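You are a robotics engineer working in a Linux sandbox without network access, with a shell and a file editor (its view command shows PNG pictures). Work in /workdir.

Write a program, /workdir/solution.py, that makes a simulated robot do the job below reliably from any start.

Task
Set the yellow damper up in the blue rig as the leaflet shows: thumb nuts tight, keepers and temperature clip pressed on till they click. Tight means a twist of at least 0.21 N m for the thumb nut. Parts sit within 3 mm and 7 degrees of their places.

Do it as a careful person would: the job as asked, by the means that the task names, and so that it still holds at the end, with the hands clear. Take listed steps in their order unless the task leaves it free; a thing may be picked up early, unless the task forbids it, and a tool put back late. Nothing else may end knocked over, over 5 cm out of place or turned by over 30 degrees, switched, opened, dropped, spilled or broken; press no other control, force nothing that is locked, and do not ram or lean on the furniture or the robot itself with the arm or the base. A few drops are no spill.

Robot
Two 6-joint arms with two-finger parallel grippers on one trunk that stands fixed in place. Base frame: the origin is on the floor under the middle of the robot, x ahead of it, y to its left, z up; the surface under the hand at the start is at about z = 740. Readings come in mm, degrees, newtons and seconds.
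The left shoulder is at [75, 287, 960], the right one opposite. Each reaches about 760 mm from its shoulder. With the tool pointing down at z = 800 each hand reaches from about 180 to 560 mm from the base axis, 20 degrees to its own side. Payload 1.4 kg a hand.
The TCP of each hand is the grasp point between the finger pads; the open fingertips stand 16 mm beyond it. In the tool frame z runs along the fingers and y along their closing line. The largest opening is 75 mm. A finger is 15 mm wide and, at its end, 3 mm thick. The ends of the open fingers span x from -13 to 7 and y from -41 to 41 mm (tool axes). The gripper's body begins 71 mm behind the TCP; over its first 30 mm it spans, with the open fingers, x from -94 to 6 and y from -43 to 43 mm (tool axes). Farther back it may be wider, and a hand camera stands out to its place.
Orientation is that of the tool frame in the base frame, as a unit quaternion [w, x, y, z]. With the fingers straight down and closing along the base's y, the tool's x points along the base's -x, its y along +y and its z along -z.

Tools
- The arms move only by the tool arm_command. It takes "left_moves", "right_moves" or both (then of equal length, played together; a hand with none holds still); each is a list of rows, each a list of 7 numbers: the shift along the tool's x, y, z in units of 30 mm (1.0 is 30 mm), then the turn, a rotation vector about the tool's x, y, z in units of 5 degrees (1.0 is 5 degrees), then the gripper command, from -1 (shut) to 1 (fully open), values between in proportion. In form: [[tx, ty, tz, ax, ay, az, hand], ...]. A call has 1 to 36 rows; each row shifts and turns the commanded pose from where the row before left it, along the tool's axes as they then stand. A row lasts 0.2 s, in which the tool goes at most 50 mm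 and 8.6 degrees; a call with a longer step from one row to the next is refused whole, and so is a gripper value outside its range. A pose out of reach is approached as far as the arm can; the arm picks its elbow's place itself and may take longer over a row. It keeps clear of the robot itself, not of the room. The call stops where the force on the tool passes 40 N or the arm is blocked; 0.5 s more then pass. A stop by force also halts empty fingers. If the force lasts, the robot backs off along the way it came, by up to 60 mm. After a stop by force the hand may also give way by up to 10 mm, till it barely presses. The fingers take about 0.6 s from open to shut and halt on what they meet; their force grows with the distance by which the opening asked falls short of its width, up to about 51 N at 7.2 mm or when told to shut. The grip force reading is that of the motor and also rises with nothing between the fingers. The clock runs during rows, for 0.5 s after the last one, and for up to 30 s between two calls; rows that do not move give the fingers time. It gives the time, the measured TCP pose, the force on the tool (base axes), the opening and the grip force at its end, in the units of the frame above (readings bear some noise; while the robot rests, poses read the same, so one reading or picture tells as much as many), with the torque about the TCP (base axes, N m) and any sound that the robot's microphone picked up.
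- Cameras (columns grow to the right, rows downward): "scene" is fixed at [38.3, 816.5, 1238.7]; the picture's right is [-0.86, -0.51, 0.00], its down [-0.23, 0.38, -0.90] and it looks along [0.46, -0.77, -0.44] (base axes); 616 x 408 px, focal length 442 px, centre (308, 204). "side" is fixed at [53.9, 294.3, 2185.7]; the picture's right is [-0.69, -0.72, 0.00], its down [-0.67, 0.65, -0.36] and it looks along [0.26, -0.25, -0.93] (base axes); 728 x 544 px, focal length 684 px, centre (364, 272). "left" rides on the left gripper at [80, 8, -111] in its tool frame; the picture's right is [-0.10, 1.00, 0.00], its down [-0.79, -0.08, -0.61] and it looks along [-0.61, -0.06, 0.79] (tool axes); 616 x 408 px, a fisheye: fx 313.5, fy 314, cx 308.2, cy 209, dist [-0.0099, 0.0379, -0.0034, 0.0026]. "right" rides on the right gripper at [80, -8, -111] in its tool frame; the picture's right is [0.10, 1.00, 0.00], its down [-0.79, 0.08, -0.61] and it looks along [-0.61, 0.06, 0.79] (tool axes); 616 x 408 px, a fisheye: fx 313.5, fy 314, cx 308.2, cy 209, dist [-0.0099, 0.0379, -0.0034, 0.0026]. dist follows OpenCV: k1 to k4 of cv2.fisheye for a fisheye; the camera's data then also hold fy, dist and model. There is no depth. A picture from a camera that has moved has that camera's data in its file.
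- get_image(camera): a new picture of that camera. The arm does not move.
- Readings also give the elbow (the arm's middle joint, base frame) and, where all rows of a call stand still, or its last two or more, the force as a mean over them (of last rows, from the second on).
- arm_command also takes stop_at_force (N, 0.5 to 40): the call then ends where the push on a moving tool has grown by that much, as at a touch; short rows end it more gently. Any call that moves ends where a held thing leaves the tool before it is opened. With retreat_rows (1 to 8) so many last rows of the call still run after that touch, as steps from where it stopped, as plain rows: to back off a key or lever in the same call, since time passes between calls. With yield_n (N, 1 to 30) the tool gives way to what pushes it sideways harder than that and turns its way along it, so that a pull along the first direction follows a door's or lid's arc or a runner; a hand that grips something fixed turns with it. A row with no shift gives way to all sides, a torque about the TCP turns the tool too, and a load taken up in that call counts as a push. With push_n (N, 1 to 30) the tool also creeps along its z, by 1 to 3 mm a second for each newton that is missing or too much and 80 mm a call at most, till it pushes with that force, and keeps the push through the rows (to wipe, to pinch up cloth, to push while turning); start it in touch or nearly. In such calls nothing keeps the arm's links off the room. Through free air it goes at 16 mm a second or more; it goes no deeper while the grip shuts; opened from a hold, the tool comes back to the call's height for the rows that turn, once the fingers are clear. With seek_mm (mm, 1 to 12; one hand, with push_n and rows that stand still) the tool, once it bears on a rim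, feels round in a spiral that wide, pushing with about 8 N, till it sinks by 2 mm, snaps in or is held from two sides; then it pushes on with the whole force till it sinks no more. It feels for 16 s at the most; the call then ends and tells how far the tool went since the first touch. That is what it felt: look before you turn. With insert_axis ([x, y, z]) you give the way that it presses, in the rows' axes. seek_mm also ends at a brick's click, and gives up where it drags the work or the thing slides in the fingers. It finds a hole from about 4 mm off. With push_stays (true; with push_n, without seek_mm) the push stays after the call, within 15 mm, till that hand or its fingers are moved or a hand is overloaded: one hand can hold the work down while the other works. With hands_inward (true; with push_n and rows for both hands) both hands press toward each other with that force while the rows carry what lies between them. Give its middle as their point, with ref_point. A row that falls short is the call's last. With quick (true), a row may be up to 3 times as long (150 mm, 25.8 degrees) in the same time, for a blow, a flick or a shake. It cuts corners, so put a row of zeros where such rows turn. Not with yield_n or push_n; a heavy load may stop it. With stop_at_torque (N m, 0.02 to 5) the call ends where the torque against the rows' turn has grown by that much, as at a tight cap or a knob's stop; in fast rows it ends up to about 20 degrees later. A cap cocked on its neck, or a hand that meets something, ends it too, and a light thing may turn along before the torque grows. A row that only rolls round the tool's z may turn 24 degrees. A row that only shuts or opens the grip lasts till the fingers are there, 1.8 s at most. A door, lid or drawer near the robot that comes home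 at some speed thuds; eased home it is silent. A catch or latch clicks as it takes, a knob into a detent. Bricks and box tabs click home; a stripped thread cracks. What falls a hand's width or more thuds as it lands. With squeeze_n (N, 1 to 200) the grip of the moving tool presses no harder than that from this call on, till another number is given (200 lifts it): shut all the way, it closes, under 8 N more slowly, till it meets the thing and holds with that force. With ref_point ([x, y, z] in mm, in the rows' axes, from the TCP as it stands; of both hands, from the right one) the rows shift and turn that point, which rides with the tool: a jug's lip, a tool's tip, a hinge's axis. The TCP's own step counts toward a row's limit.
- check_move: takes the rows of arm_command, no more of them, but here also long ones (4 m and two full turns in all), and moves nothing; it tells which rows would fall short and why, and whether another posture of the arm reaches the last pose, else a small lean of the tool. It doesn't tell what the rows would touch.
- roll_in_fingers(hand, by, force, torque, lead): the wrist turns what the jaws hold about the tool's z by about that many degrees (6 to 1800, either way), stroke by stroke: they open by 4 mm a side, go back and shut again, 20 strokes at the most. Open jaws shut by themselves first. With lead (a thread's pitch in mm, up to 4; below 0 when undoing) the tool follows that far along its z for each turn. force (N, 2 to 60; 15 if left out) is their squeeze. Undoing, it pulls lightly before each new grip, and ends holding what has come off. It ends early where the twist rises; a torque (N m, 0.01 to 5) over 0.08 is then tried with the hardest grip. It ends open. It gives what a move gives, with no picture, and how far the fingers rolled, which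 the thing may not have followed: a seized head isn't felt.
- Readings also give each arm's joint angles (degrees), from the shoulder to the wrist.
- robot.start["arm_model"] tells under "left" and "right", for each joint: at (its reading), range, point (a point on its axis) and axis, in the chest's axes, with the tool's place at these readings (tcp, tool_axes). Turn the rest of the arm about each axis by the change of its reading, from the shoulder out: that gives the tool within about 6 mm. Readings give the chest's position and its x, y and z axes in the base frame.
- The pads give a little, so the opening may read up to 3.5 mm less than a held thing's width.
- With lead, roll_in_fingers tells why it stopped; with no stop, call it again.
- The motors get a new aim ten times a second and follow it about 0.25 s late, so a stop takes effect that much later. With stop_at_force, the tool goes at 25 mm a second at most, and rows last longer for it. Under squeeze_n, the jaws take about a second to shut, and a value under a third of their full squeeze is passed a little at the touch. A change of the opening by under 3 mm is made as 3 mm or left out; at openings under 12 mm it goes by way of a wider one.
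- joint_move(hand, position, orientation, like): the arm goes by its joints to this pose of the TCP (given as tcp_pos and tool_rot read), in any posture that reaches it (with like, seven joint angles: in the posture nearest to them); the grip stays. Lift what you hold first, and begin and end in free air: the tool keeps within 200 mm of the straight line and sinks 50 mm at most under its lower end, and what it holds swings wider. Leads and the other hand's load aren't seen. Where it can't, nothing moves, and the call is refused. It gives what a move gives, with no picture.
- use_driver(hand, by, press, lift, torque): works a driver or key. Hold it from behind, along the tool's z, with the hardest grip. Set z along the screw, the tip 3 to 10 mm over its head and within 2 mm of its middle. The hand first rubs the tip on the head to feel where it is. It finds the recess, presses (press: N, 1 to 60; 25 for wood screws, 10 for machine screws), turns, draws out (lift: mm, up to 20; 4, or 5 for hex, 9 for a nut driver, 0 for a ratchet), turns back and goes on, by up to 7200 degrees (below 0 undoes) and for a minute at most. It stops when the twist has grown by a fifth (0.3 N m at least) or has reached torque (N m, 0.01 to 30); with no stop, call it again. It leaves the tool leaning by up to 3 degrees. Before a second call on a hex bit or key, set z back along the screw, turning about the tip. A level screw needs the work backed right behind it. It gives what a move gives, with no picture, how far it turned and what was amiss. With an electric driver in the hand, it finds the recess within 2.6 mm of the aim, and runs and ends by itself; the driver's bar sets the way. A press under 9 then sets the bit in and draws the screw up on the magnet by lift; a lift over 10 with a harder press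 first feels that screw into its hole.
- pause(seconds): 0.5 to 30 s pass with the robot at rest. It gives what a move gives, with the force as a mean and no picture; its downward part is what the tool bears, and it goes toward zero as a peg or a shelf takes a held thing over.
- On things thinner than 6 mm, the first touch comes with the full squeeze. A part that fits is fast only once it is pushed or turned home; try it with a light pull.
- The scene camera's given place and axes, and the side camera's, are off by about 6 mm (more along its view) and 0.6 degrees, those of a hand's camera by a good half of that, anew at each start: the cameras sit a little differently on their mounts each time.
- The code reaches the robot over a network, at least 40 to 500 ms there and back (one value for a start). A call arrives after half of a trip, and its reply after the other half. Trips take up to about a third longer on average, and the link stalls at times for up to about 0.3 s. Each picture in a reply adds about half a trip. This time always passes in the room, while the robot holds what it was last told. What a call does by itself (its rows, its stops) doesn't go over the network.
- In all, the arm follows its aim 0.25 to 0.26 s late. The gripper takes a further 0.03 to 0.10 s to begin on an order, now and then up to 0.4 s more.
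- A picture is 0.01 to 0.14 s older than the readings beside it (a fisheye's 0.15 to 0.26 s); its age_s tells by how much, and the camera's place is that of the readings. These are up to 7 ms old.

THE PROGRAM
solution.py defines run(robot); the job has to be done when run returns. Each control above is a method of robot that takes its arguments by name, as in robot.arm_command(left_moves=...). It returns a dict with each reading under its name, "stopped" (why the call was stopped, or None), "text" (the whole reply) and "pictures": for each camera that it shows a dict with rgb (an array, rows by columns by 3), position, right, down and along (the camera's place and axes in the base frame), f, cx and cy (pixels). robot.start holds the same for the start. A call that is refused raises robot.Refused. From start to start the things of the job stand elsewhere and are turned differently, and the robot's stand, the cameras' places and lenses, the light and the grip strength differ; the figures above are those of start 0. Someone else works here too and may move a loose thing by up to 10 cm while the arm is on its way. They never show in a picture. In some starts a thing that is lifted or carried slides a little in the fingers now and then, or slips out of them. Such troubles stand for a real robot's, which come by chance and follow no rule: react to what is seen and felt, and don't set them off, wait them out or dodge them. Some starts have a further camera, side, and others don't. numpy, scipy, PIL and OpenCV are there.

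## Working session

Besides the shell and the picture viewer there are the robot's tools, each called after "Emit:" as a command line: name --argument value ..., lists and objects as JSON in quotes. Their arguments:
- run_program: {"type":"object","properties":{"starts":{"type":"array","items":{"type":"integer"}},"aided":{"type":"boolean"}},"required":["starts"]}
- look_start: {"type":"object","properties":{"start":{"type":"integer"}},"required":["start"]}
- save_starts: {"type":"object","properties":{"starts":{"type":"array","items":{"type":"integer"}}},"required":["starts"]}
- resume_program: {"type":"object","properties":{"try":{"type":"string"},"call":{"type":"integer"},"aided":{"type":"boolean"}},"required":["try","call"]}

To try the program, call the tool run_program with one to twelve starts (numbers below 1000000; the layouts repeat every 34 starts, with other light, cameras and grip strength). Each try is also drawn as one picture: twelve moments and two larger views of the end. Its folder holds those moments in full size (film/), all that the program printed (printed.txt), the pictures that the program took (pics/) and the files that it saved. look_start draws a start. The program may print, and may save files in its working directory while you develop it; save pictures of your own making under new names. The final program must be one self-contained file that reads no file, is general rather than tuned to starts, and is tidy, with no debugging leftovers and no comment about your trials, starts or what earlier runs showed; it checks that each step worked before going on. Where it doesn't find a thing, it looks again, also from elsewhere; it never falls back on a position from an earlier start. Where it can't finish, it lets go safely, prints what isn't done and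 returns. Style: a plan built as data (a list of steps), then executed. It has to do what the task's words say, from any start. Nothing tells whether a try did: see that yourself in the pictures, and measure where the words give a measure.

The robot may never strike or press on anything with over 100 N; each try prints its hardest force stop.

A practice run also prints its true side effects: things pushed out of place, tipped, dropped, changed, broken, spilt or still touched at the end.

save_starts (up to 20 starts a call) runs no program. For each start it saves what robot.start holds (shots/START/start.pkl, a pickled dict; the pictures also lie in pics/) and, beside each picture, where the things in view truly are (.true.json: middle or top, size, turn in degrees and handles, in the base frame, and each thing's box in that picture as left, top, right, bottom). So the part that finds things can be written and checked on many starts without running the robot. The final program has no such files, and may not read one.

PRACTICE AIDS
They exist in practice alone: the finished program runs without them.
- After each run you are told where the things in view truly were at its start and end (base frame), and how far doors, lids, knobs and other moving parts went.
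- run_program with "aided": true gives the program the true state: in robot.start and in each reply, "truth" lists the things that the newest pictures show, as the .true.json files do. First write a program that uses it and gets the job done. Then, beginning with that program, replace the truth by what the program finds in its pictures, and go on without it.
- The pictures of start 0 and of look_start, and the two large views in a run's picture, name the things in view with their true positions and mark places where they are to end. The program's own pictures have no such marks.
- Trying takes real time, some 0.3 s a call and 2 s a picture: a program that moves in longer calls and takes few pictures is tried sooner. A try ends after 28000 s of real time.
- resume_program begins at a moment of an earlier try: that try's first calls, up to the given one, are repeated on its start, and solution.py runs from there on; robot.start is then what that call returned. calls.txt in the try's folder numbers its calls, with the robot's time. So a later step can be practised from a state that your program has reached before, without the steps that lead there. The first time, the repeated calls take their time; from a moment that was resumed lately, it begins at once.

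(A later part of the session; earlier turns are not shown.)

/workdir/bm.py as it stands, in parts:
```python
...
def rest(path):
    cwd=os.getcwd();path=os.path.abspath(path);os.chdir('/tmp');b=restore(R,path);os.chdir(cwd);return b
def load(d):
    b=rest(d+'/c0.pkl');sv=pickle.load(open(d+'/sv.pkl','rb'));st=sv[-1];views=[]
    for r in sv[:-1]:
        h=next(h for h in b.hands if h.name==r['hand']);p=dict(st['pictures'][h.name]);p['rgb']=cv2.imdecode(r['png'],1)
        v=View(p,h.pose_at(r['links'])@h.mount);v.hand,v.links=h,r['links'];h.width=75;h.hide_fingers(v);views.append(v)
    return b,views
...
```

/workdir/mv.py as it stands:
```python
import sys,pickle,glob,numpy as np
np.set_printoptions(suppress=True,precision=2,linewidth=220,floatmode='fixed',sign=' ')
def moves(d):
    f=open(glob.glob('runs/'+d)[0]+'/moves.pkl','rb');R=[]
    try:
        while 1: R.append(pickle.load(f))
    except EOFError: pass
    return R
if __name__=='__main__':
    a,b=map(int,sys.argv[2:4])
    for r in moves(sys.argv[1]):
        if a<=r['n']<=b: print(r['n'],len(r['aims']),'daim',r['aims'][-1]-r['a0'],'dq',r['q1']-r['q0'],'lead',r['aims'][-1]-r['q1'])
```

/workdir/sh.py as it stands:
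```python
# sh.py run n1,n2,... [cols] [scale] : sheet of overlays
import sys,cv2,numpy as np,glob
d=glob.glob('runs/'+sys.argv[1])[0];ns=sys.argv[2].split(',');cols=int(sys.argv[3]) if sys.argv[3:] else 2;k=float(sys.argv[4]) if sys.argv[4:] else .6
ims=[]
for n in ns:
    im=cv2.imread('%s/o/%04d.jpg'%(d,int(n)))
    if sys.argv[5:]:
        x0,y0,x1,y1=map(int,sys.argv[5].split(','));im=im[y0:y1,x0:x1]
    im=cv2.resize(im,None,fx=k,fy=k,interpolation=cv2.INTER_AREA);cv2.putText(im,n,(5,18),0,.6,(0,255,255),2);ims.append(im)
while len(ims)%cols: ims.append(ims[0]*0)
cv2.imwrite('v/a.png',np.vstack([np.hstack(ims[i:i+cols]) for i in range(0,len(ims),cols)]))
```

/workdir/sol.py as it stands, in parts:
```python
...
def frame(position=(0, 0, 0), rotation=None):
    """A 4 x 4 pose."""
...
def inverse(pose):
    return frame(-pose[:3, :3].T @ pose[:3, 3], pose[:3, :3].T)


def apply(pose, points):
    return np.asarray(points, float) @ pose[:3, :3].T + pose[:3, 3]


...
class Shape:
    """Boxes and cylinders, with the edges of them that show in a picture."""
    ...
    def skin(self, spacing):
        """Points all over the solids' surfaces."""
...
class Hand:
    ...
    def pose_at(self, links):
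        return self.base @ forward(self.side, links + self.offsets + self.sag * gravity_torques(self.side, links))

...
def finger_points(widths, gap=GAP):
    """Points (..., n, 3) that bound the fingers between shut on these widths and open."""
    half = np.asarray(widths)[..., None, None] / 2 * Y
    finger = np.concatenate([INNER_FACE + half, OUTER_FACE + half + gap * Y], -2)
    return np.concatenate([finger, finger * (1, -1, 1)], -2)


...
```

```bash
cd /workdir; F='grep -v -e rig.step -e base.step -e checkpoint'; awk '/== keeper/{p=1} p' runs/039_start16/log.txt | $F | cut -c1-140 | head -30; echo; grep -h -e 'push' runs/039_start{13,14,18,20,23,25,26}/log.txt | grep snap | cut -c1-110; grep -A3 -B3 'passed its limit' runs/039_start16/calls.log | head -12 | cut -c1-250
```

```text
[852 1480] == keeper on the left stud left 17.83 16 True 0.00 pitch -7.50 at [-0. -0. 14.] [-242.01  314.82    0.  ]
[859 1497] pick look step [1.15 0.   0.23 0.   0.   0.  ] sup 0.79 n 88
[865 1506] shut 14.60 16 [ 0.16  0.28 -0.48 -0.08  0.07 -0.14]
[870 1514] held step [ 0.19  0.15  0.2  -0.06  0.06  0.  ] sup 0.56 n 39
[875 1519] held step [ 0.18  0.1   0.21 -0.1   0.1   0.  ] sup 0.53 n 39
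[885 1534] dip [-0.23  0.33  0.  ] [ 3.94  0.19 -0.07  1.44] -> [-0.94  0.67 -8.34] [-1.4  0.7  5.2]
[885 1534] down [-0.94  0.67  0.16  0.73  1.11  1.83] [-1.4  0.7  5.2]
[886 1537] push 18  [ 0.25  0.67 -0.05  0.76  0.84  1.82] [-0.2 -0.6  4.1]
[887 1539] push 26  [ 0.9   0.76 -0.22  0.81  0.68  1.82] [-0.6  0.2  5.7]
[888 1542] push 34  [ 0.56  0.88 -0.17  0.79  0.64  1.82] [-1.   0.   1.5]
[889 1545] push 42  [ 0.49  0.63 -0.19  0.82  0.64  1.87] [-4.1  1.   2. ]
[890 1547] push 50  [ 1.52  1.22 -0.76  1.01  0.36  1.85] [-2.   0.7  5.4]
[892 1550] push 58  [ 1.33  1.28 -0.74  1.01  0.38  1.85] [-1.6  0.2  5.8]
[892 1550] SETBACK it didn't click
[904 1566] on pins? [0.65, 0.33, 0.29, 0.29]
[904 1566] == keeper on the left stud left 4.96 16 True 0.00 pitch 14.52 at [ 0.  0. 14.] [-65.5   91.9   42.32]
[908 1572] pick look step [ 0.6  -0.11  0.24 -0.    0.    0.  ] sup 0.59 n 88
[911 1577] shut 14.40 16 [ 0.04 -0.61  0.54  0.16 -0.11 -0.09]
[911 1577] down [0.   0.   0.55 0.   0.   0.  ] [-0.3  1.7  4.8]
[912 1579] push 18  [-0.03  0.47  0.13  0.07 -0.11  0.03] [-0.7  0.1  2.8]
[913 1582] push 26  [ 0.02  0.44  0.13  0.05 -0.14  0.03] [-0.5  1.   2.2]
[914 1585] push 34  [-0.01  0.46  0.1   0.06 -0.14  0.03] [-1.5  0.9  2.7]
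[915 1588] push 42  [-0.14  0.53  0.03  0.04 -0.17  0.03] [-1.1  1.3  1.7]
[916 1590] push 50  [-0.34  0.64 -0.23  0.05 -0.15  0.03] [-0.2  2.   5.3]
[918 1594] push 58  [-0.37  0.66 -0.48 -0.03 -0.3   0.03] [-1.2  1.   5.6]
[918 1594] SETBACK it didn't click
[930 1608] on pins? [0.65, 0.66, 0.3, 0.29]
[930 1608] == keeper on the left stud left 5.73 16 True 0.00 pitch 0.20 at [ 0.   0.  12.5] [-65.57  91.97  42.44]
[934 1614] pick look step [ 0.17  0.19  0.14 -0.    0.    0.  ] sup 0.73 n 88
[939 1622] shut 15.00 16 [-0.07  0.45 -1.01  0.35 -0.01 -0.12]

[870 1663] push 26 snap [ 0.33  0.14  0.66  0.21  0.86 -0.11] [-1.  -0.1  3.5]
[906 1726] push 34 snap [ 1.38  1.06  1.01  0.05 -0.11  0.21] [1.8 1.6 3.5]
[968 1841] push 34 snap [ 0.09  0.55 -0.32  0.35  0.09  0.52] [-0.2 -1.5  5.9]
[1096 2278] push 26 snap [-0.41  0.55  0.51  0.4   1.24  0.21] [-0.7  0.5  1.6]
[1130 2345] push 18 snap [-0.39 -0.18  1.54 -0.44  0.3   0.06] [-3.8 -3.2 -1. ]
[1187 2460] push 18 snap [ 0.53  1.61  0.68  0.51 -0.37 -0.55] [-0.9 -0.1  1.4]
[801 1671] push 42 snap [0.3  1.69 1.56 0.28 1.11 0.26] [-2.2 -2.   4. ]
[1397 2469] push 34 snap [-0.05  0.58  1.07 -0.25  1.06 -1.17] [-0.6  0.4  1.8]
[966 1710] push 34 snap [ 0.81  0.04 -0.03 -0.25  1.58 -0.17] [0.8 0.2 2.6]
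[1014 1784] push 26 snap [-0.04  1.02 -0.26  0.54  1.4  -0.6 ] [ 0.5 -1.9  3. ]
[1065 1874] push 26 snap [-0.31  0.68 -0.13 -0.19  0.22  0.38] [-1.7  0.1  1.3]
[998 1814] push 26 snap [ 1.98 -0.9  -0.17 -0.03 -0.29 -0.31] [-0.7  0.6  2.4]
[878 1744] push 34 snap [-0.17  0.07  0.66 -0.72  1.8  -1.23] [ 0.4 -1.   2. ]
[925 1828] push 26 snap [ 1.94 -0.96  3.68 -1.    0.01  2.02] [-3.   2.8  1.3]
[1015 2017] push 34 snap [-2.15 -2.54 -0.44 -0.34  0.29 -0.3 ] [-1.4  0.4  3.2]
887 arm_command 1539.4 left [399.1, 118.6, 806.6] F[-0.6, 0.2, 5.7] T[0.28, -0.67, 0.23] w14.4 {'left_moves': 10} 
888 arm_command 1542.0 left [398.0, 117.5, 807.0] F[-1.0, 0.0, 1.5] T[0.12, -0.43, 0.07] w14.4 {'left_moves': 10} 
889 arm_command 1544.7 left [397.6, 117.4, 806.7] F[-4.1, 1.0, 2.0] T[0.17, -0.52, 0.12] w14.4 {'left_moves': 10} 
890 arm_command 1547.0 left [399.2, 118.9, 805.8] F[-2.0, 0.7, 5.4] T[0.34, -0.74, 0.18] w14.4 {'left_moves': 12} stops so far: 1, the hardest at 44 N | stopped in row 8 (left hand): the force on the tool passed its limit at 44 N (the readings are fr
891 joint_move 1547.8 left [399.0, 118.6, 807.1] F[-2.5, 0.6, 2.3] T[0.21, -0.63, 0.19] w14.4 {} stops so far: 1, the hardest at 44 N
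892 arm_command 1550.0 left [398.7, 118.2, 806.0] F[-1.6, 0.2, 5.8] T[0.22, -0.54, 0.12] w14.4 {'left_moves': 12} stops so far: 2, the hardest at 49 N | stopped in row 8 (left hand): the force on the tool passed its limit at 49 N (the readings are fr
893 joint_move 1550.8 left [398.5, 117.7, 806.8] F[-1.3, -0.6, 0.6] T[0.16, -0.37, 0.02] w14.4 {} stops so far: 2, the hardest at 49 N
894 arm_command 1552.0 left [398.2, 117.5, 807.0] F[-0.3, -0.4, 2.4] T[0.19, -0.33, -0.02] w14.4 {'left_moves': 3} stops so far: 2, the hardest at 49 N
895 arm_command 1553.3 left [398.4, 118.0, 807.0] F[-1.5, 0.0, 0.4] T[0.03, -0.02, 0.03] w25.6 {'left_moves': 3} stops so far: 2, the hardest at 49 N
--
913 arm_command 1581.8 left [395.0, 116.1, 806.6] F[-0.5, 1.0, 2.2] T[-0.03, -0.02, 0.02] w14.4 {'left_moves': 10} stops so far: 2, the hardest at 49 N
914 arm_command 1584.8 left [395.1, 116.5, 806.4] F[-1.5, 0.9, 2.7] T[-0.03, -0.02, 0.03] w14.4 {'left_moves': 12} stops so far: 2, the hardest at 49 N
```

```bash
cd /workdir; grep -h -o -E '^[0-9]+ |heard.*' runs/039_start16/calls.log | grep -B1 heard | paste - - - | cut -c1-100; echo; for s in 13 14 15 17 18 20 23 25 26 27; do echo -n "$s: "; grep heard runs/039_start$s/calls.log | sed -E 's/^([0-9]+) .*heard(.*)/\1\2/' | cut -c1-60 | tr '\n' ';'; echo; done; sed -n '/^88[2-6] /p' runs/039_start16/calls.log | cut -c1-200
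```

```text
885 	heard: snap	

13: 870: snap;906: snap;968: snap | stops so far: 1 | stopped in row 9 (left hand): ;
14: 1096: snap;1130: snap;1186: snap;
15: 
17: 
18: 801: snap;
20: 1397: snap;
23: 966: snap;1014: snap;1065: snap;
25: 998: snap | stops so far: 1;
26: 878: snap | stops so far: 1, the hardest at 44 N;925: snap | stops so far: 1, the hardest at 44 N;1015: snap | stops so far: 1, the hardest at 44 N;
27: 
882 arm_command 1529.9 left [398.0, 116.6, 819.8] F[2.5, 0.8, -1.2] T[-0.05, -0.03, -0.02] w14.6 {'left_moves': 5} 
883 arm_command 1531.4 left [398.3, 116.8, 819.7] F[3.3, -0.4, 0.3] T[-0.03, 0.02, -0.07] w14.6 {'left_moves': 5} 
884 arm_command 1533.2 left [396.4, 117.5, 813.9] F[-1.4, 1.4, 5.5] T[0.06, -0.02, -0.01] w14.6 {'left_moves': 6} 
885 arm_command 1534.5 left [396.8, 117.3, 806.7] F[-1.4, 0.7, 5.2] T[0.19, -0.33, -0.02] w14.6 {'left_moves': 3} heard: snap
886 arm_command 1536.8 left [398.3, 117.6, 807.0] F[-0.2, -0.6, 4.1] T[0.28, -0.51, 0.04] w14.4 {'left_moves': 8} 
```

```bash
cd /workdir; F='grep -v -e rig.step -e base.step -e checkpoint'; echo 17; awk '/== spacer on the cross/{p=1} p' runs/039_start17/log.txt | $F | uniq | cut -c1-140 | head -34; echo 27;  awk '/== thumb/{p=1} p' runs/039_start27/log.txt | $F | cut -c1-140 | head -24
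```

```text
17
[264 454] == spacer on the crosshead pin right 9.38 29 True 0.00 pitch -15.00 at [-0.  0. 11.] [-238.55 -194.81   -0.  ]
[270 468] pick look step [ 1.15  0.96 -0.   -0.    0.    0.  ] sup 0.73 n 151
[279 484] shut 28.40 29 [ 0.96  1.4   0.31 -0.03 -0.31 -0.24]
[280 485] SETBACK stopped in row 6 (right hand): the held thing left the tool; the commanded pose is now the measured one
[300 512] missing []
[300 512] == spacer on the crosshead pin right 8.99 29 True 0.00 pitch -15.00 at [ 0.  0. 11.] [-232.57 -190.58   -0.  ]
[304 518] pick look step [-0.01  0.3   0.01 -0.   -0.   -0.  ] sup 0.71 n 152
[307 523] shut 28.30 29 [-0.74  0.93 -0.51 -0.06 -0.08  0.44]
[312 532] held step [-0.35  0.6  -0.63 -0.83 -0.49  0.02] sup 0.71 n 100
[316 536] held step [-0.36  0.61 -0.63 -0.77 -0.44 -0.01] sup 0.68 n 100
[324 549] dip [ 0.32 -0.25  0.  ] [ 3.02  0.55 -0.07  0.61] -> [-0.29  0.71 -5.49] [-0.1  0.1  0. ]
[325 552] down [ 1.53  0.75  4.33  0.63 -0.13  0.12] [ 0.8 -0.1  1.1]
[330 558] after step [ 1.09 -0.03  1.42  0.01 -0.02  0.  ] sup 0.72 n 112
[330 558] STEP 3 ok cpu 2.82 [([465.0, 224.0, 786.0], -93.0, 0, [780.0, 792.0]), ([466.0, -25.0, 786.0], 164.0, 0, [780.0, 792.0])]
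[330 558] == damper on both pins left 8.69 36 True 0.00 pitch 7.21 at [-0.28 45.   18.96] [-222.72  187.71   -0.  ]
[336 575] pick look step [ 0.61 -0.79 -0.6   0.    0.    0.13] sup 0.59 n 313
[342 585] shut 36.30 36 [-0.18 -0.02 -0.06 -0.05 -0.06 -0.23]
[348 598] held step [-0.08  0.45 -0.1  -0.09 -0.08 -0.06] sup 0.66 n 248
[356 610] held step [-0.07  0.4  -0.14 -0.08 -0.02 -0.04] sup 0.70 n 248
[366 626] dip [ 0.03 -0.04  0.  ] [ 4.74  0.44 -0.09  0.03] -> [-2.2   1.18 -8.04] [-3.7  1.8 -5.4]
[369 629] held step [ 0.05  0.38 -0.19 -0.03  0.01  0.05] sup 0.69 n 248
[392 667] dip [-1.04 -0.25  0.  ] [ 4.05 -0.15  0.26  0.01] -> [-0.09 -0.78  3.7 ] [-6.6  7.9  3.3]
[392 667] down [ 0.3  -1.61  3.36 -0.13  0.31  0.05] [-6.6  7.9  3.3]
[403 684] after step [-4.46  1.24 -3.25  0.06 -0.15  0.48] sup 0.47 n 685
[411 698] after step [-3.47 -0.18 -5.79 -0.11 -0.12 -0.66] sup 0.30 n 638
[411 698] SETBACK it doesn't sit in its place
[419 710] on pins? [0.28, 0.28, 0.28, 0.29, 0.3, 0.3, 0.33, 0.37, 0.35, 0.35, 0.36, 0.36, 0.36, 0.34]
[435 735] missing ['damper']
[511 868] missing ['damper']
[587 995] missing ['damper']
[587 995] SETBACK it is nowhere to be seen
[663 1131] missing ['damper']
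[663 1131] SETBACK it is nowhere to be seen
[739 1259] missing ['damper']
27
[445 900] == thumb nut tight on the load cell pin left 3.02 30 True 120.00 pitch 7.50 at [ 0. -0. 10.] [-167.3   404.31    0.  ]
[449 910] pick look step [ 0.74  0.72  0.37 -0.    0.    0.  ] sup 0.46 n 156
[452 916] shut 29.20 30 [-0.4   0.59  0.64  0.14 -0.27 -0.47]
[457 925] held step [ 0.48  0.05  0.25  0.35 -0.29  0.  ] sup 0.50 n 100
[460 928] held step [ 0.43  0.05  0.22  0.39 -0.36  0.  ] sup 0.51 n 100
[483 972] dip [-1.07 -0.29  0.  ] [ 4.48  0.51 -0.19  2.1 ] -> [ 1.32 -0.11 -1.36] [-4.2  0.8  5.1]
[485 976] pulled 5.28 [ 0.79 -0.25  5.44]
[488 983] held step [ 0.25 -0.02  0.11  0.75 -0.74 -0.  ] sup 0.53 n 99
[504 1014] dip [-0.04 -0.33  0.  ] [ 3.86 -0.9  -0.28  2.89] -> [ 0.75 -0.34 -1.52] [-3.8  0.2  5.2]
[506 1018] pulled 5.87 [ 1.39 -1.2   5.96]
[509 1025] held step [ 0.2  -0.13  0.04  0.75 -0.75 -0.01] sup 0.50 n 99
[518 1042] SETBACK something is in the hand's way
[522 1050] SETBACK stopped in row 11 (left hand): the force on the tool passed its limit at 43 N (the readings are from after the stop); the
[542 1081] missing ['thumb nut']
[618 1228] missing ['thumb nut']
[618 1228] == thumb nut tight on the load cell pin left 4.48 30 True 120.00 pitch 15.00 at [ 0.   0.  11.5] [-202.51 -254.22    0.  ]
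[623 1242] pick look step [ 1.23 -0.64  0.43 -0.    0.    0.  ] sup 0.46 n 157
[631 1258] shut 29.20 30 [ 0.27  0.03  0.39 -0.16 -0.18  0.11]
[636 1270] held step [-0.58 -1.26  3.5  -2.4   1.5   0.01] sup 0.58 n 97
[636 1270] SETBACK it has slid too far in the fingers
[642 1284] held step [ 1.13 -3.18 -2.69 -4.66 -1.05 -0.03] sup 0.56 n 100
[649 1298] dip [-0.17  0.3   0.  ] [ 3.9   0.39 -0.38 -0.09] -> [ 0.   -0.67  0.05] [-1.9  5.2  3. ]
[652 1303] == thumb nut tight on the load cell pin left 4.71 30 True 120.00 pitch 22.50 at [-0.  -0.  11.5] [-202.49 -254.93    0.  ]
[656 1309] pick look step [ 0.15 -0.23  0.26 -0.    0.   -0.  ] sup 0.50 n 157
```

```bash
cd /workdir; python sh.py 039_start17 348,369,403,411 2 .55; sed -n '/^366 /,/^397 /p' runs/039_start17/calls.log | cut -d' ' -f1,5-15 | cut -c1-110; python mv.py 039_start17 370 384 | cut -c1-170
```

```text
366 [461.7, 141.1, 850.0] F[-3.7, 1.8, -5.4] T[0.06, -0.01, 0.0] w36.3 {'left_moves':
367 [463.7, 142.2, 825.7] F[0.4, -1.0, -4.8] T[0.14, 0.04, -0.02] w36.3 {'left_moves':
368 [173.9, -550.6, 958.6] F[0.3, -1.4, 0.6] T[-0.01, -0.03, 0.0] w39.1 {'seconds':
370 [464.6, 144.2, 822.3] F[-5.9, 3.5, -3.0] T[-0.02, -0.04, -0.11] w36.3 {'left_moves':
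371 [463.6, 141.2, 822.1] F[-4.6, 4.4, -3.8] T[-0.11, 0.0, -0.14] w36.3 {'left_moves':
372 [463.7, 141.0, 822.2] F[-5.2, 5.1, -2.4] T[-0.14, 0.03, -0.16] w36.3 {'left_moves':
373 [463.8, 140.8, 822.6] F[-4.0, 5.5, -1.2] T[-0.27, 0.12, -0.2] w36.3 {'left_moves':
374 [463.9, 140.6, 822.4] F[-4.6, 4.9, -2.0] T[-0.2, 0.05, -0.16] w36.3 {'left_moves':
375 [464.0, 140.5, 822.4] F[-5.0, 6.2, -1.4] T[-0.25, 0.05, -0.26] w36.3 {'left_moves':
376 [463.9, 140.2, 822.5] F[-5.0, 6.5, -1.4] T[-0.23, 0.03, -0.27] w36.3 {'left_moves':
377 [464.0, 140.3, 822.5] F[-4.0, 5.7, -0.9] T[-0.21, 0.1, -0.3] w36.3 {'left_moves':
378 [464.0, 140.1, 822.5] F[-4.0, 7.0, -1.9] T[-0.27, 0.0, -0.36] w36.3 {'left_moves':
379 [464.2, 140.0, 822.5] F[-3.6, 6.7, 0.1] T[-0.24, 0.06, -0.35] w36.3 {'left_moves':
380 [464.2, 139.9, 822.4] F[-4.4, 6.4, 0.3] T[-0.27, 0.0, -0.37] w36.3 {'left_moves':
381 [464.2, 139.9, 822.4] F[-5.4, 7.3, -0.7] T[-0.22, 0.0, -0.33] w36.3 {'left_moves':
382 [464.3, 139.9, 822.4] F[-4.9, 6.6, -0.9] T[-0.24, -0.01, -0.4] w36.3 {'left_moves':
383 [464.3, 139.8, 822.3] F[-6.5, 7.8, 0.5] T[-0.28, -0.01, -0.44] w36.3 {'left_moves':
384 [464.3, 139.7, 822.3] F[-4.5, 6.9, 0.7] T[-0.25, 0.07, -0.46] w36.3 {'left_moves':
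385 [464.3, 139.7, 822.3] F[-5.3, 7.9, 0.5] T[-0.3, 0.05, -0.45] w36.3 {'left_moves':
386 [464.2, 139.5, 822.0] F[-5.6, 7.6, 0.3] T[-0.25, -0.04, -0.45] w36.3 {'left_moves':
387 [464.2, 139.7, 822.0] F[-5.1, 8.3, 0.4] T[-0.35, 0.09, -0.52] w36.3 {'left_moves':
388 [464.4, 139.9, 822.0] F[-4.9, 6.6, 1.8] T[-0.3, 0.14, -0.39] w36.3 {'left_moves':
389 [464.5, 140.0, 822.1] F[-3.9, 5.5, 2.2] T[-0.34, 0.22, -0.4] w36.3 {'left_moves':
390 [464.5, 140.0, 822.1] F[-5.4, 6.6, 1.1] T[-0.37, 0.17, -0.41] w36.3 {'left_moves':
391 [463.8, 139.9, 821.9] F[-5.2, 8.4, 1.7] T[-0.44, 0.17, -0.36] w36.3 {'left_moves':
392 [463.6, 139.9, 821.5] F[-6.6, 7.9, 3.3] T[-0.44, 0.15, -0.35] w36.3 {'left_moves':
393 [458.0, 143.3, 818.9] F[1.0, -0.8, -4.8] T[0.12, -0.02, 0.06] w36.3 {'left_moves':
394 [458.0, 143.1, 819.0] F[0.4, -0.3, -1.0] T[0.01, 0.04, 0.02] w47.3 {'left_moves':
395 [457.3, 144.1, 845.7] F[-0.9, 0.5, -2.5] T[-0.03, -0.04, -0.01] w47.3 {'left_moves':
396 [457.3, 143.9, 847.5] F[0.0, 0.1, -1.4] T[-0.02, 0.02, 0.01] w47.3 {}
397 [467.0, 194.9, 851.7] F[0.8, 0.0, 2.2] T[0.03, 0.05, -0.03] w47.3 {'left_moves':
370 2 daim [-0.03  0.86 -2.07 -0.47 -0.26 -0.16] dq [-0.40  0.54 -0.13 -0.13 -0.29 -0.09] lead [-0.07 -0.10 -2.17 -3.64  0.15 -0.44]
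371 3 daim [ 1.21  0.00  0.00 -0.46  0.00  0.00] dq [ 0.41  0.09 -0.12  0.09 -0.00 -0.00] lead [ 0.72 -0.19 -2.05 -4.18  0.16 -0.44]
372 3 daim [ 0.25  0.00  0.00 -0.45  0.00  0.00] dq [ 0.05  0.01 -0.02 -0.02  0.08 -0.00] lead [ 0.92 -0.20 -2.04 -4.62  0.08 -0.43]
373 3 daim [ 0.27  0.00  0.00 -0.43  0.00  0.00] dq [ 0.17 -0.00 -0.02 -0.01  0.41 -0.00] lead [ 1.02 -0.20 -2.02 -5.03 -0.33 -0.43]
374 3 daim [ 0.00  0.00  0.00 -0.41 -0.36  0.00] dq [-0.01  0.05 -0.04  0.03 -0.10 -0.20] lead [ 1.03 -0.25 -1.98 -5.47 -0.60 -0.24]
375 3 daim [ 0.00  0.00  0.00 -0.38 -0.46  0.09] dq [ 0.00  0.01 -0.01 -0.02 -0.00 -0.00] lead [ 1.02 -0.26 -1.96 -5.83 -1.05 -0.14]
376 3 daim [ 0.00  0.00  0.00 -0.37 -0.46  0.18] dq [ 0.04 -0.02 -0.00  0.01 -0.01  0.00] lead [ 0.99 -0.25 -1.96 -6.21 -1.49  0.03]
377 3 daim [ 0.00  0.00  0.00 -0.37 -0.40  0.19] dq [-0.05 -0.00 -0.01 -0.00 -0.08 -0.00] lead [ 1.04 -0.24 -1.96 -6.57 -1.82  0.23]
378 3 daim [ 0.00  0.00  0.00 -0.36 -0.37  0.19] dq [ 0.02  0.01 -0.02 -0.02 -0.01  0.10] lead [ 1.02 -0.25 -1.94 -6.92 -2.18  0.32]
379 3 daim [ 0.00  0.00  0.00 -0.34 -0.36  0.19] dq [-0.00  0.02 -0.03 -0.03 -0.00 -0.00] lead [ 1.02 -0.27 -1.92 -7.23 -2.54  0.52]
380 3 daim [ 0.00  0.00  0.00 -0.31 -0.36  0.19] dq [ 0.01  0.02 -0.01 -0.01 -0.01 -0.00] lead [ 1.01 -0.29 -1.91 -7.53 -2.90  0.71]
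381 3 daim [ 0.00  0.00  0.00 -0.28 -0.28  0.12] dq [-0.00  0.02 -0.03  0.04  0.00  0.01] lead [ 1.01 -0.31 -1.88 -7.85 -3.18  0.83]
382 3 daim [ 0.00  0.00  0.00 -0.33 -0.38  0.21] dq [-0.01  0.01 -0.01 -0.01  0.00 -0.00] lead [ 1.02 -0.32 -1.87 -8.17 -3.55  1.04]
383 3 daim [ 0.00  0.00  0.00 -0.32 -0.38  0.21] dq [-0.02  0.02 -0.02  0.01 -0.08  0.00] lead [ 1.04 -0.33 -1.84 -8.51 -3.85  1.25]
384 3 daim [ 0.00  0.00  0.00 -0.30 -0.20  0.21] dq [-0.02 -0.01 -0.00 -0.00 -0.09 -0.00] lead [ 1.06 -0.33 -1.84 -8.81 -3.96  1.46]
```

View /workdir/v/a.png

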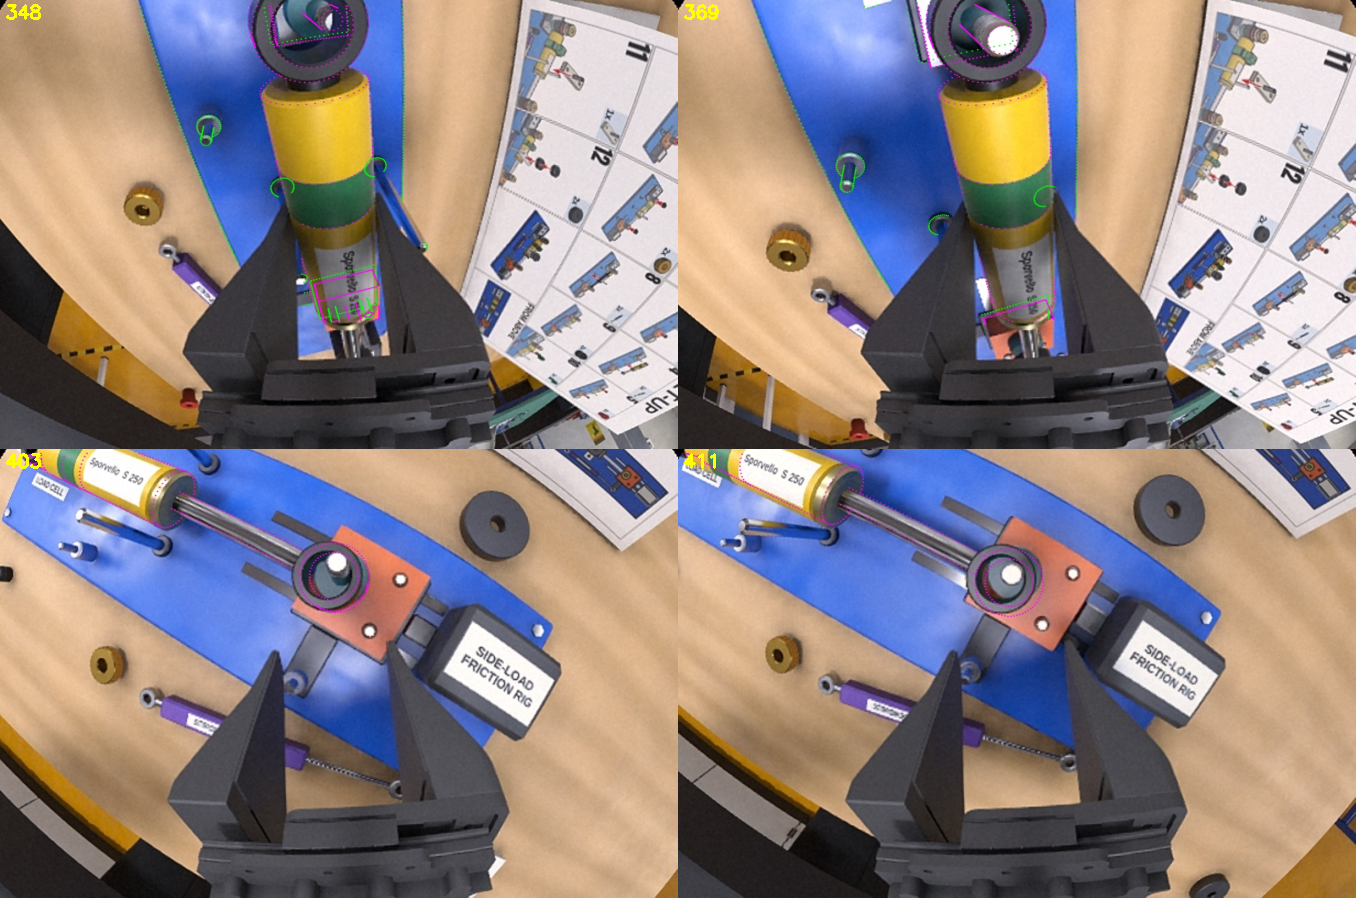

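```bash
cd /workdir; cat > ct.py <<'E'
# ct.py run n : obstacles nearest to the hand model at call n
from bm import *
from mv import moves
from scipy.spatial import cKDTree
np.set_printoptions(precision=1,floatmode='maxprec')
def state(d,n):
    cs=[(pickle.load(open(f,'rb'))[0],f) for f in glob.glob('runs/'+d+'/c[0-9]*.pkl')]
    b=rest(max(c for c in cs if c[0]<=n)[1]);m=[r for r in moves(d) if r['n']<=n][-1]
    return b,next(h for h in b.hands if h.name==m['hand']),m
def near(d,n):
    b,h,m=state(d,n);T=h.pose_at(m['q1']);w=m['w']
    print(d,n,h.name,'tcp',T[:3,3],'z',T[:3,2].round(2),'x',T[:3,0].round(2),'w',w,'F',m['F'],'T',m['T'].round(2).tolist())
    hull=np.vstack([finger_points(w,0),HOUSING]);tree=cKDTree(hull)
    items=[('rig',RIG,frame()),('table',Shape().box((T[0,3]-200,T[0,3]+200),(T[1,3]-200,T[1,3]+200),(-1,0),''),frame()),('pedestal',PEDESTAL,h.base)]+[(t.kind.name,*t.body) for t in b.loose+b.placed]
    out=[]
    for name,s,p in items:
        P=apply(inverse(T)@p,s.skin(1.5 if s.boxes==[] or name not in('table','pedestal','leaflet') else 4));D=tree.query(P)[0];i=D.argmin();out.append((D[i],name,P[i],apply(T,P[i])))
    for o in sorted(out,key=lambda o:o[0])[:3]: print('   %.1f'%o[0],*o[1:])
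if __name__=='__main__':
    for a in sys.argv[1:]:
        d,n=a.split(':');near(d,int(n))
E
grep -n -e "SETBACK" runs/039_start{14,20,25,26}/log.txt | grep -v -e 'sit in' -e nowhere -e 'no hand' | cut -c1-120; python ct.py 039_start17:372 039_start17:390
```

```text
runs/039_start14/log.txt:77:[297 624] SETBACK something is in the hand's way
runs/039_start14/log.txt:181:[571 1168] SETBACK it isn't where it was
runs/039_start20/log.txt:164:[541 967] SETBACK something is in the hand's way
runs/039_start20/log.txt:176:[578 1025] SETBACK something is in the hand's way
runs/039_start20/log.txt:188:[626 1103] SETBACK something is in the hand's way
runs/039_start20/log.txt:200:[672 1180] SETBACK something is in the hand's way
runs/039_start20/log.txt:220:[731 1273] SETBACK something is in the hand's way
runs/039_start25/log.txt:9:[88 184] SETBACK it isn't where it was
runs/039_start25/log.txt:31:[168 344] SETBACK it isn't where it was
runs/039_start25/log.txt:34:[186 380] SETBACK stopped in row 15 (right hand): the arm was blocked; the commanded pose is
runs/039_start25/log.txt:37:[190 390] SETBACK it isn't where it was
runs/039_start26/log.txt:22:[124 268] SETBACK stopped in row 4 (right hand): the force on the tool passed its limit at 4
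runs/039_start26/log.txt:53:[266 500] SETBACK it wouldn't go on
039_start17 372 left tcp [-0.3 69.3 76.7] z [ 0.3 -0.1 -0.9] x [ 0.   1.  -0.1] w 36.3 F [-5.2  5.1 -2.4] T [-0.14, 0.03, -0.16]
   6.8 rig [-42.  -28.5 -23.3] [-35.5  30.5  96.2]
   53.8 table [ 13.  -36.7  68.1] [-16.3  73.3   0. ]
   58.2 load cell [ 63.8 -24.3  23.1] [-15.1 129.5  40. ]
039_start17 390 left tcp [  0.5  68.3  76.6] z [ 0.3 -0.1 -0.9] x [ 0.   1.  -0.1] w 36.3 F [-5.4  6.6  1.1] T [-0.37, 0.17, -0.41]
   5.8 rig [-41.2 -29.2 -23.6] [-35.5  30.5  96.2]
   53.7 table [ 13.2 -36.7  68. ] [-15.5  72.3  -0. ]
   59.2 load cell [ 64.9 -23.6  22.8] [-13.6 129.5  40. ]
```

```bash
cd /workdir && ls && wc -l src/*
```

```text
__pycache__
ba.py
ba2.py
bm.py
build.sh
c1.py
c1x.py
c2.py
c3.py
c4.py
c5.py
col.py
cr.py
crop.py
ct.py
cu.py
cz.py
cz2.py
d1.py
d2.py
d3.py
d4.py
dev.py
dv.py
e.py
e1.py
ed.py
ex.py
f1.py
g1.py
g2.py
g3.py
g4.py
g5.py
g6.py
g7.py
h1.py
hc.py
hr.py
id1.py
id2.py
k0.py
k1.py
kin.py
kp.py
l1.py
lib_cam.py
lp.py
m1.py
m2.py
mv.py
o1.py
off.py
opt_look.py
p1.py
p2.py
p3.py
p4.py
p5.py
p6.py
pics
pl.py
plot.py
r1.py
r2.py
r3.py
runs
s1.py
s2.py
s3.py
sh.py
shots
sol.py
solution.py
src
src_bak1
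start0
t0.py
t1.py
t2.py
t3.py
t4.py
t5.py
v
vw.py
   80 src/a_geom.py
  107 src/b_arm.py
  132 src/c_shape.py
   73 src/d_models.py
  143 src/d_parts.py
  145 src/e_view.py
  209 src/f_hand.py
  123 src/g_calibrate.py
  135 src/h_find.py
  212 src/i_plan.py
   43 src/j_steps.py
  136 src/k_bench.py
  353 src/l_fitter.py
   11 src/m_run.py
 1902 total
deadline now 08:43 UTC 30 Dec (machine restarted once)
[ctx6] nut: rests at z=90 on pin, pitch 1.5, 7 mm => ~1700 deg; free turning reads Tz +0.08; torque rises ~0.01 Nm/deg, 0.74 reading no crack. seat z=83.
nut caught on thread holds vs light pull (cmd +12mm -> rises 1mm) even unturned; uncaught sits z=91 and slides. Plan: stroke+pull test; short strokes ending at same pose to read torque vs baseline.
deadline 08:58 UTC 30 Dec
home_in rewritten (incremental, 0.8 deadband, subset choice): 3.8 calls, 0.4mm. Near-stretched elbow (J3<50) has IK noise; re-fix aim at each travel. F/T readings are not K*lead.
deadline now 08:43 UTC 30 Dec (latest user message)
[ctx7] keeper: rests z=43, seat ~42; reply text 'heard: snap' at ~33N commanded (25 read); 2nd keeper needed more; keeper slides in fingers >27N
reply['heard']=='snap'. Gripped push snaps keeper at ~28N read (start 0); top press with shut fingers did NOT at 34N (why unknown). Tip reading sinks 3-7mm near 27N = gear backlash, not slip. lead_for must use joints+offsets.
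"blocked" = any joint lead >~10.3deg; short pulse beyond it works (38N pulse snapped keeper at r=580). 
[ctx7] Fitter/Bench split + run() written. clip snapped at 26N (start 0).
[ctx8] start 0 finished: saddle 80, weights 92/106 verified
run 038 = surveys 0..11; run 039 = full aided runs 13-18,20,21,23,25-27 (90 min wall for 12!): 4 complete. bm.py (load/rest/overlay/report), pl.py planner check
```

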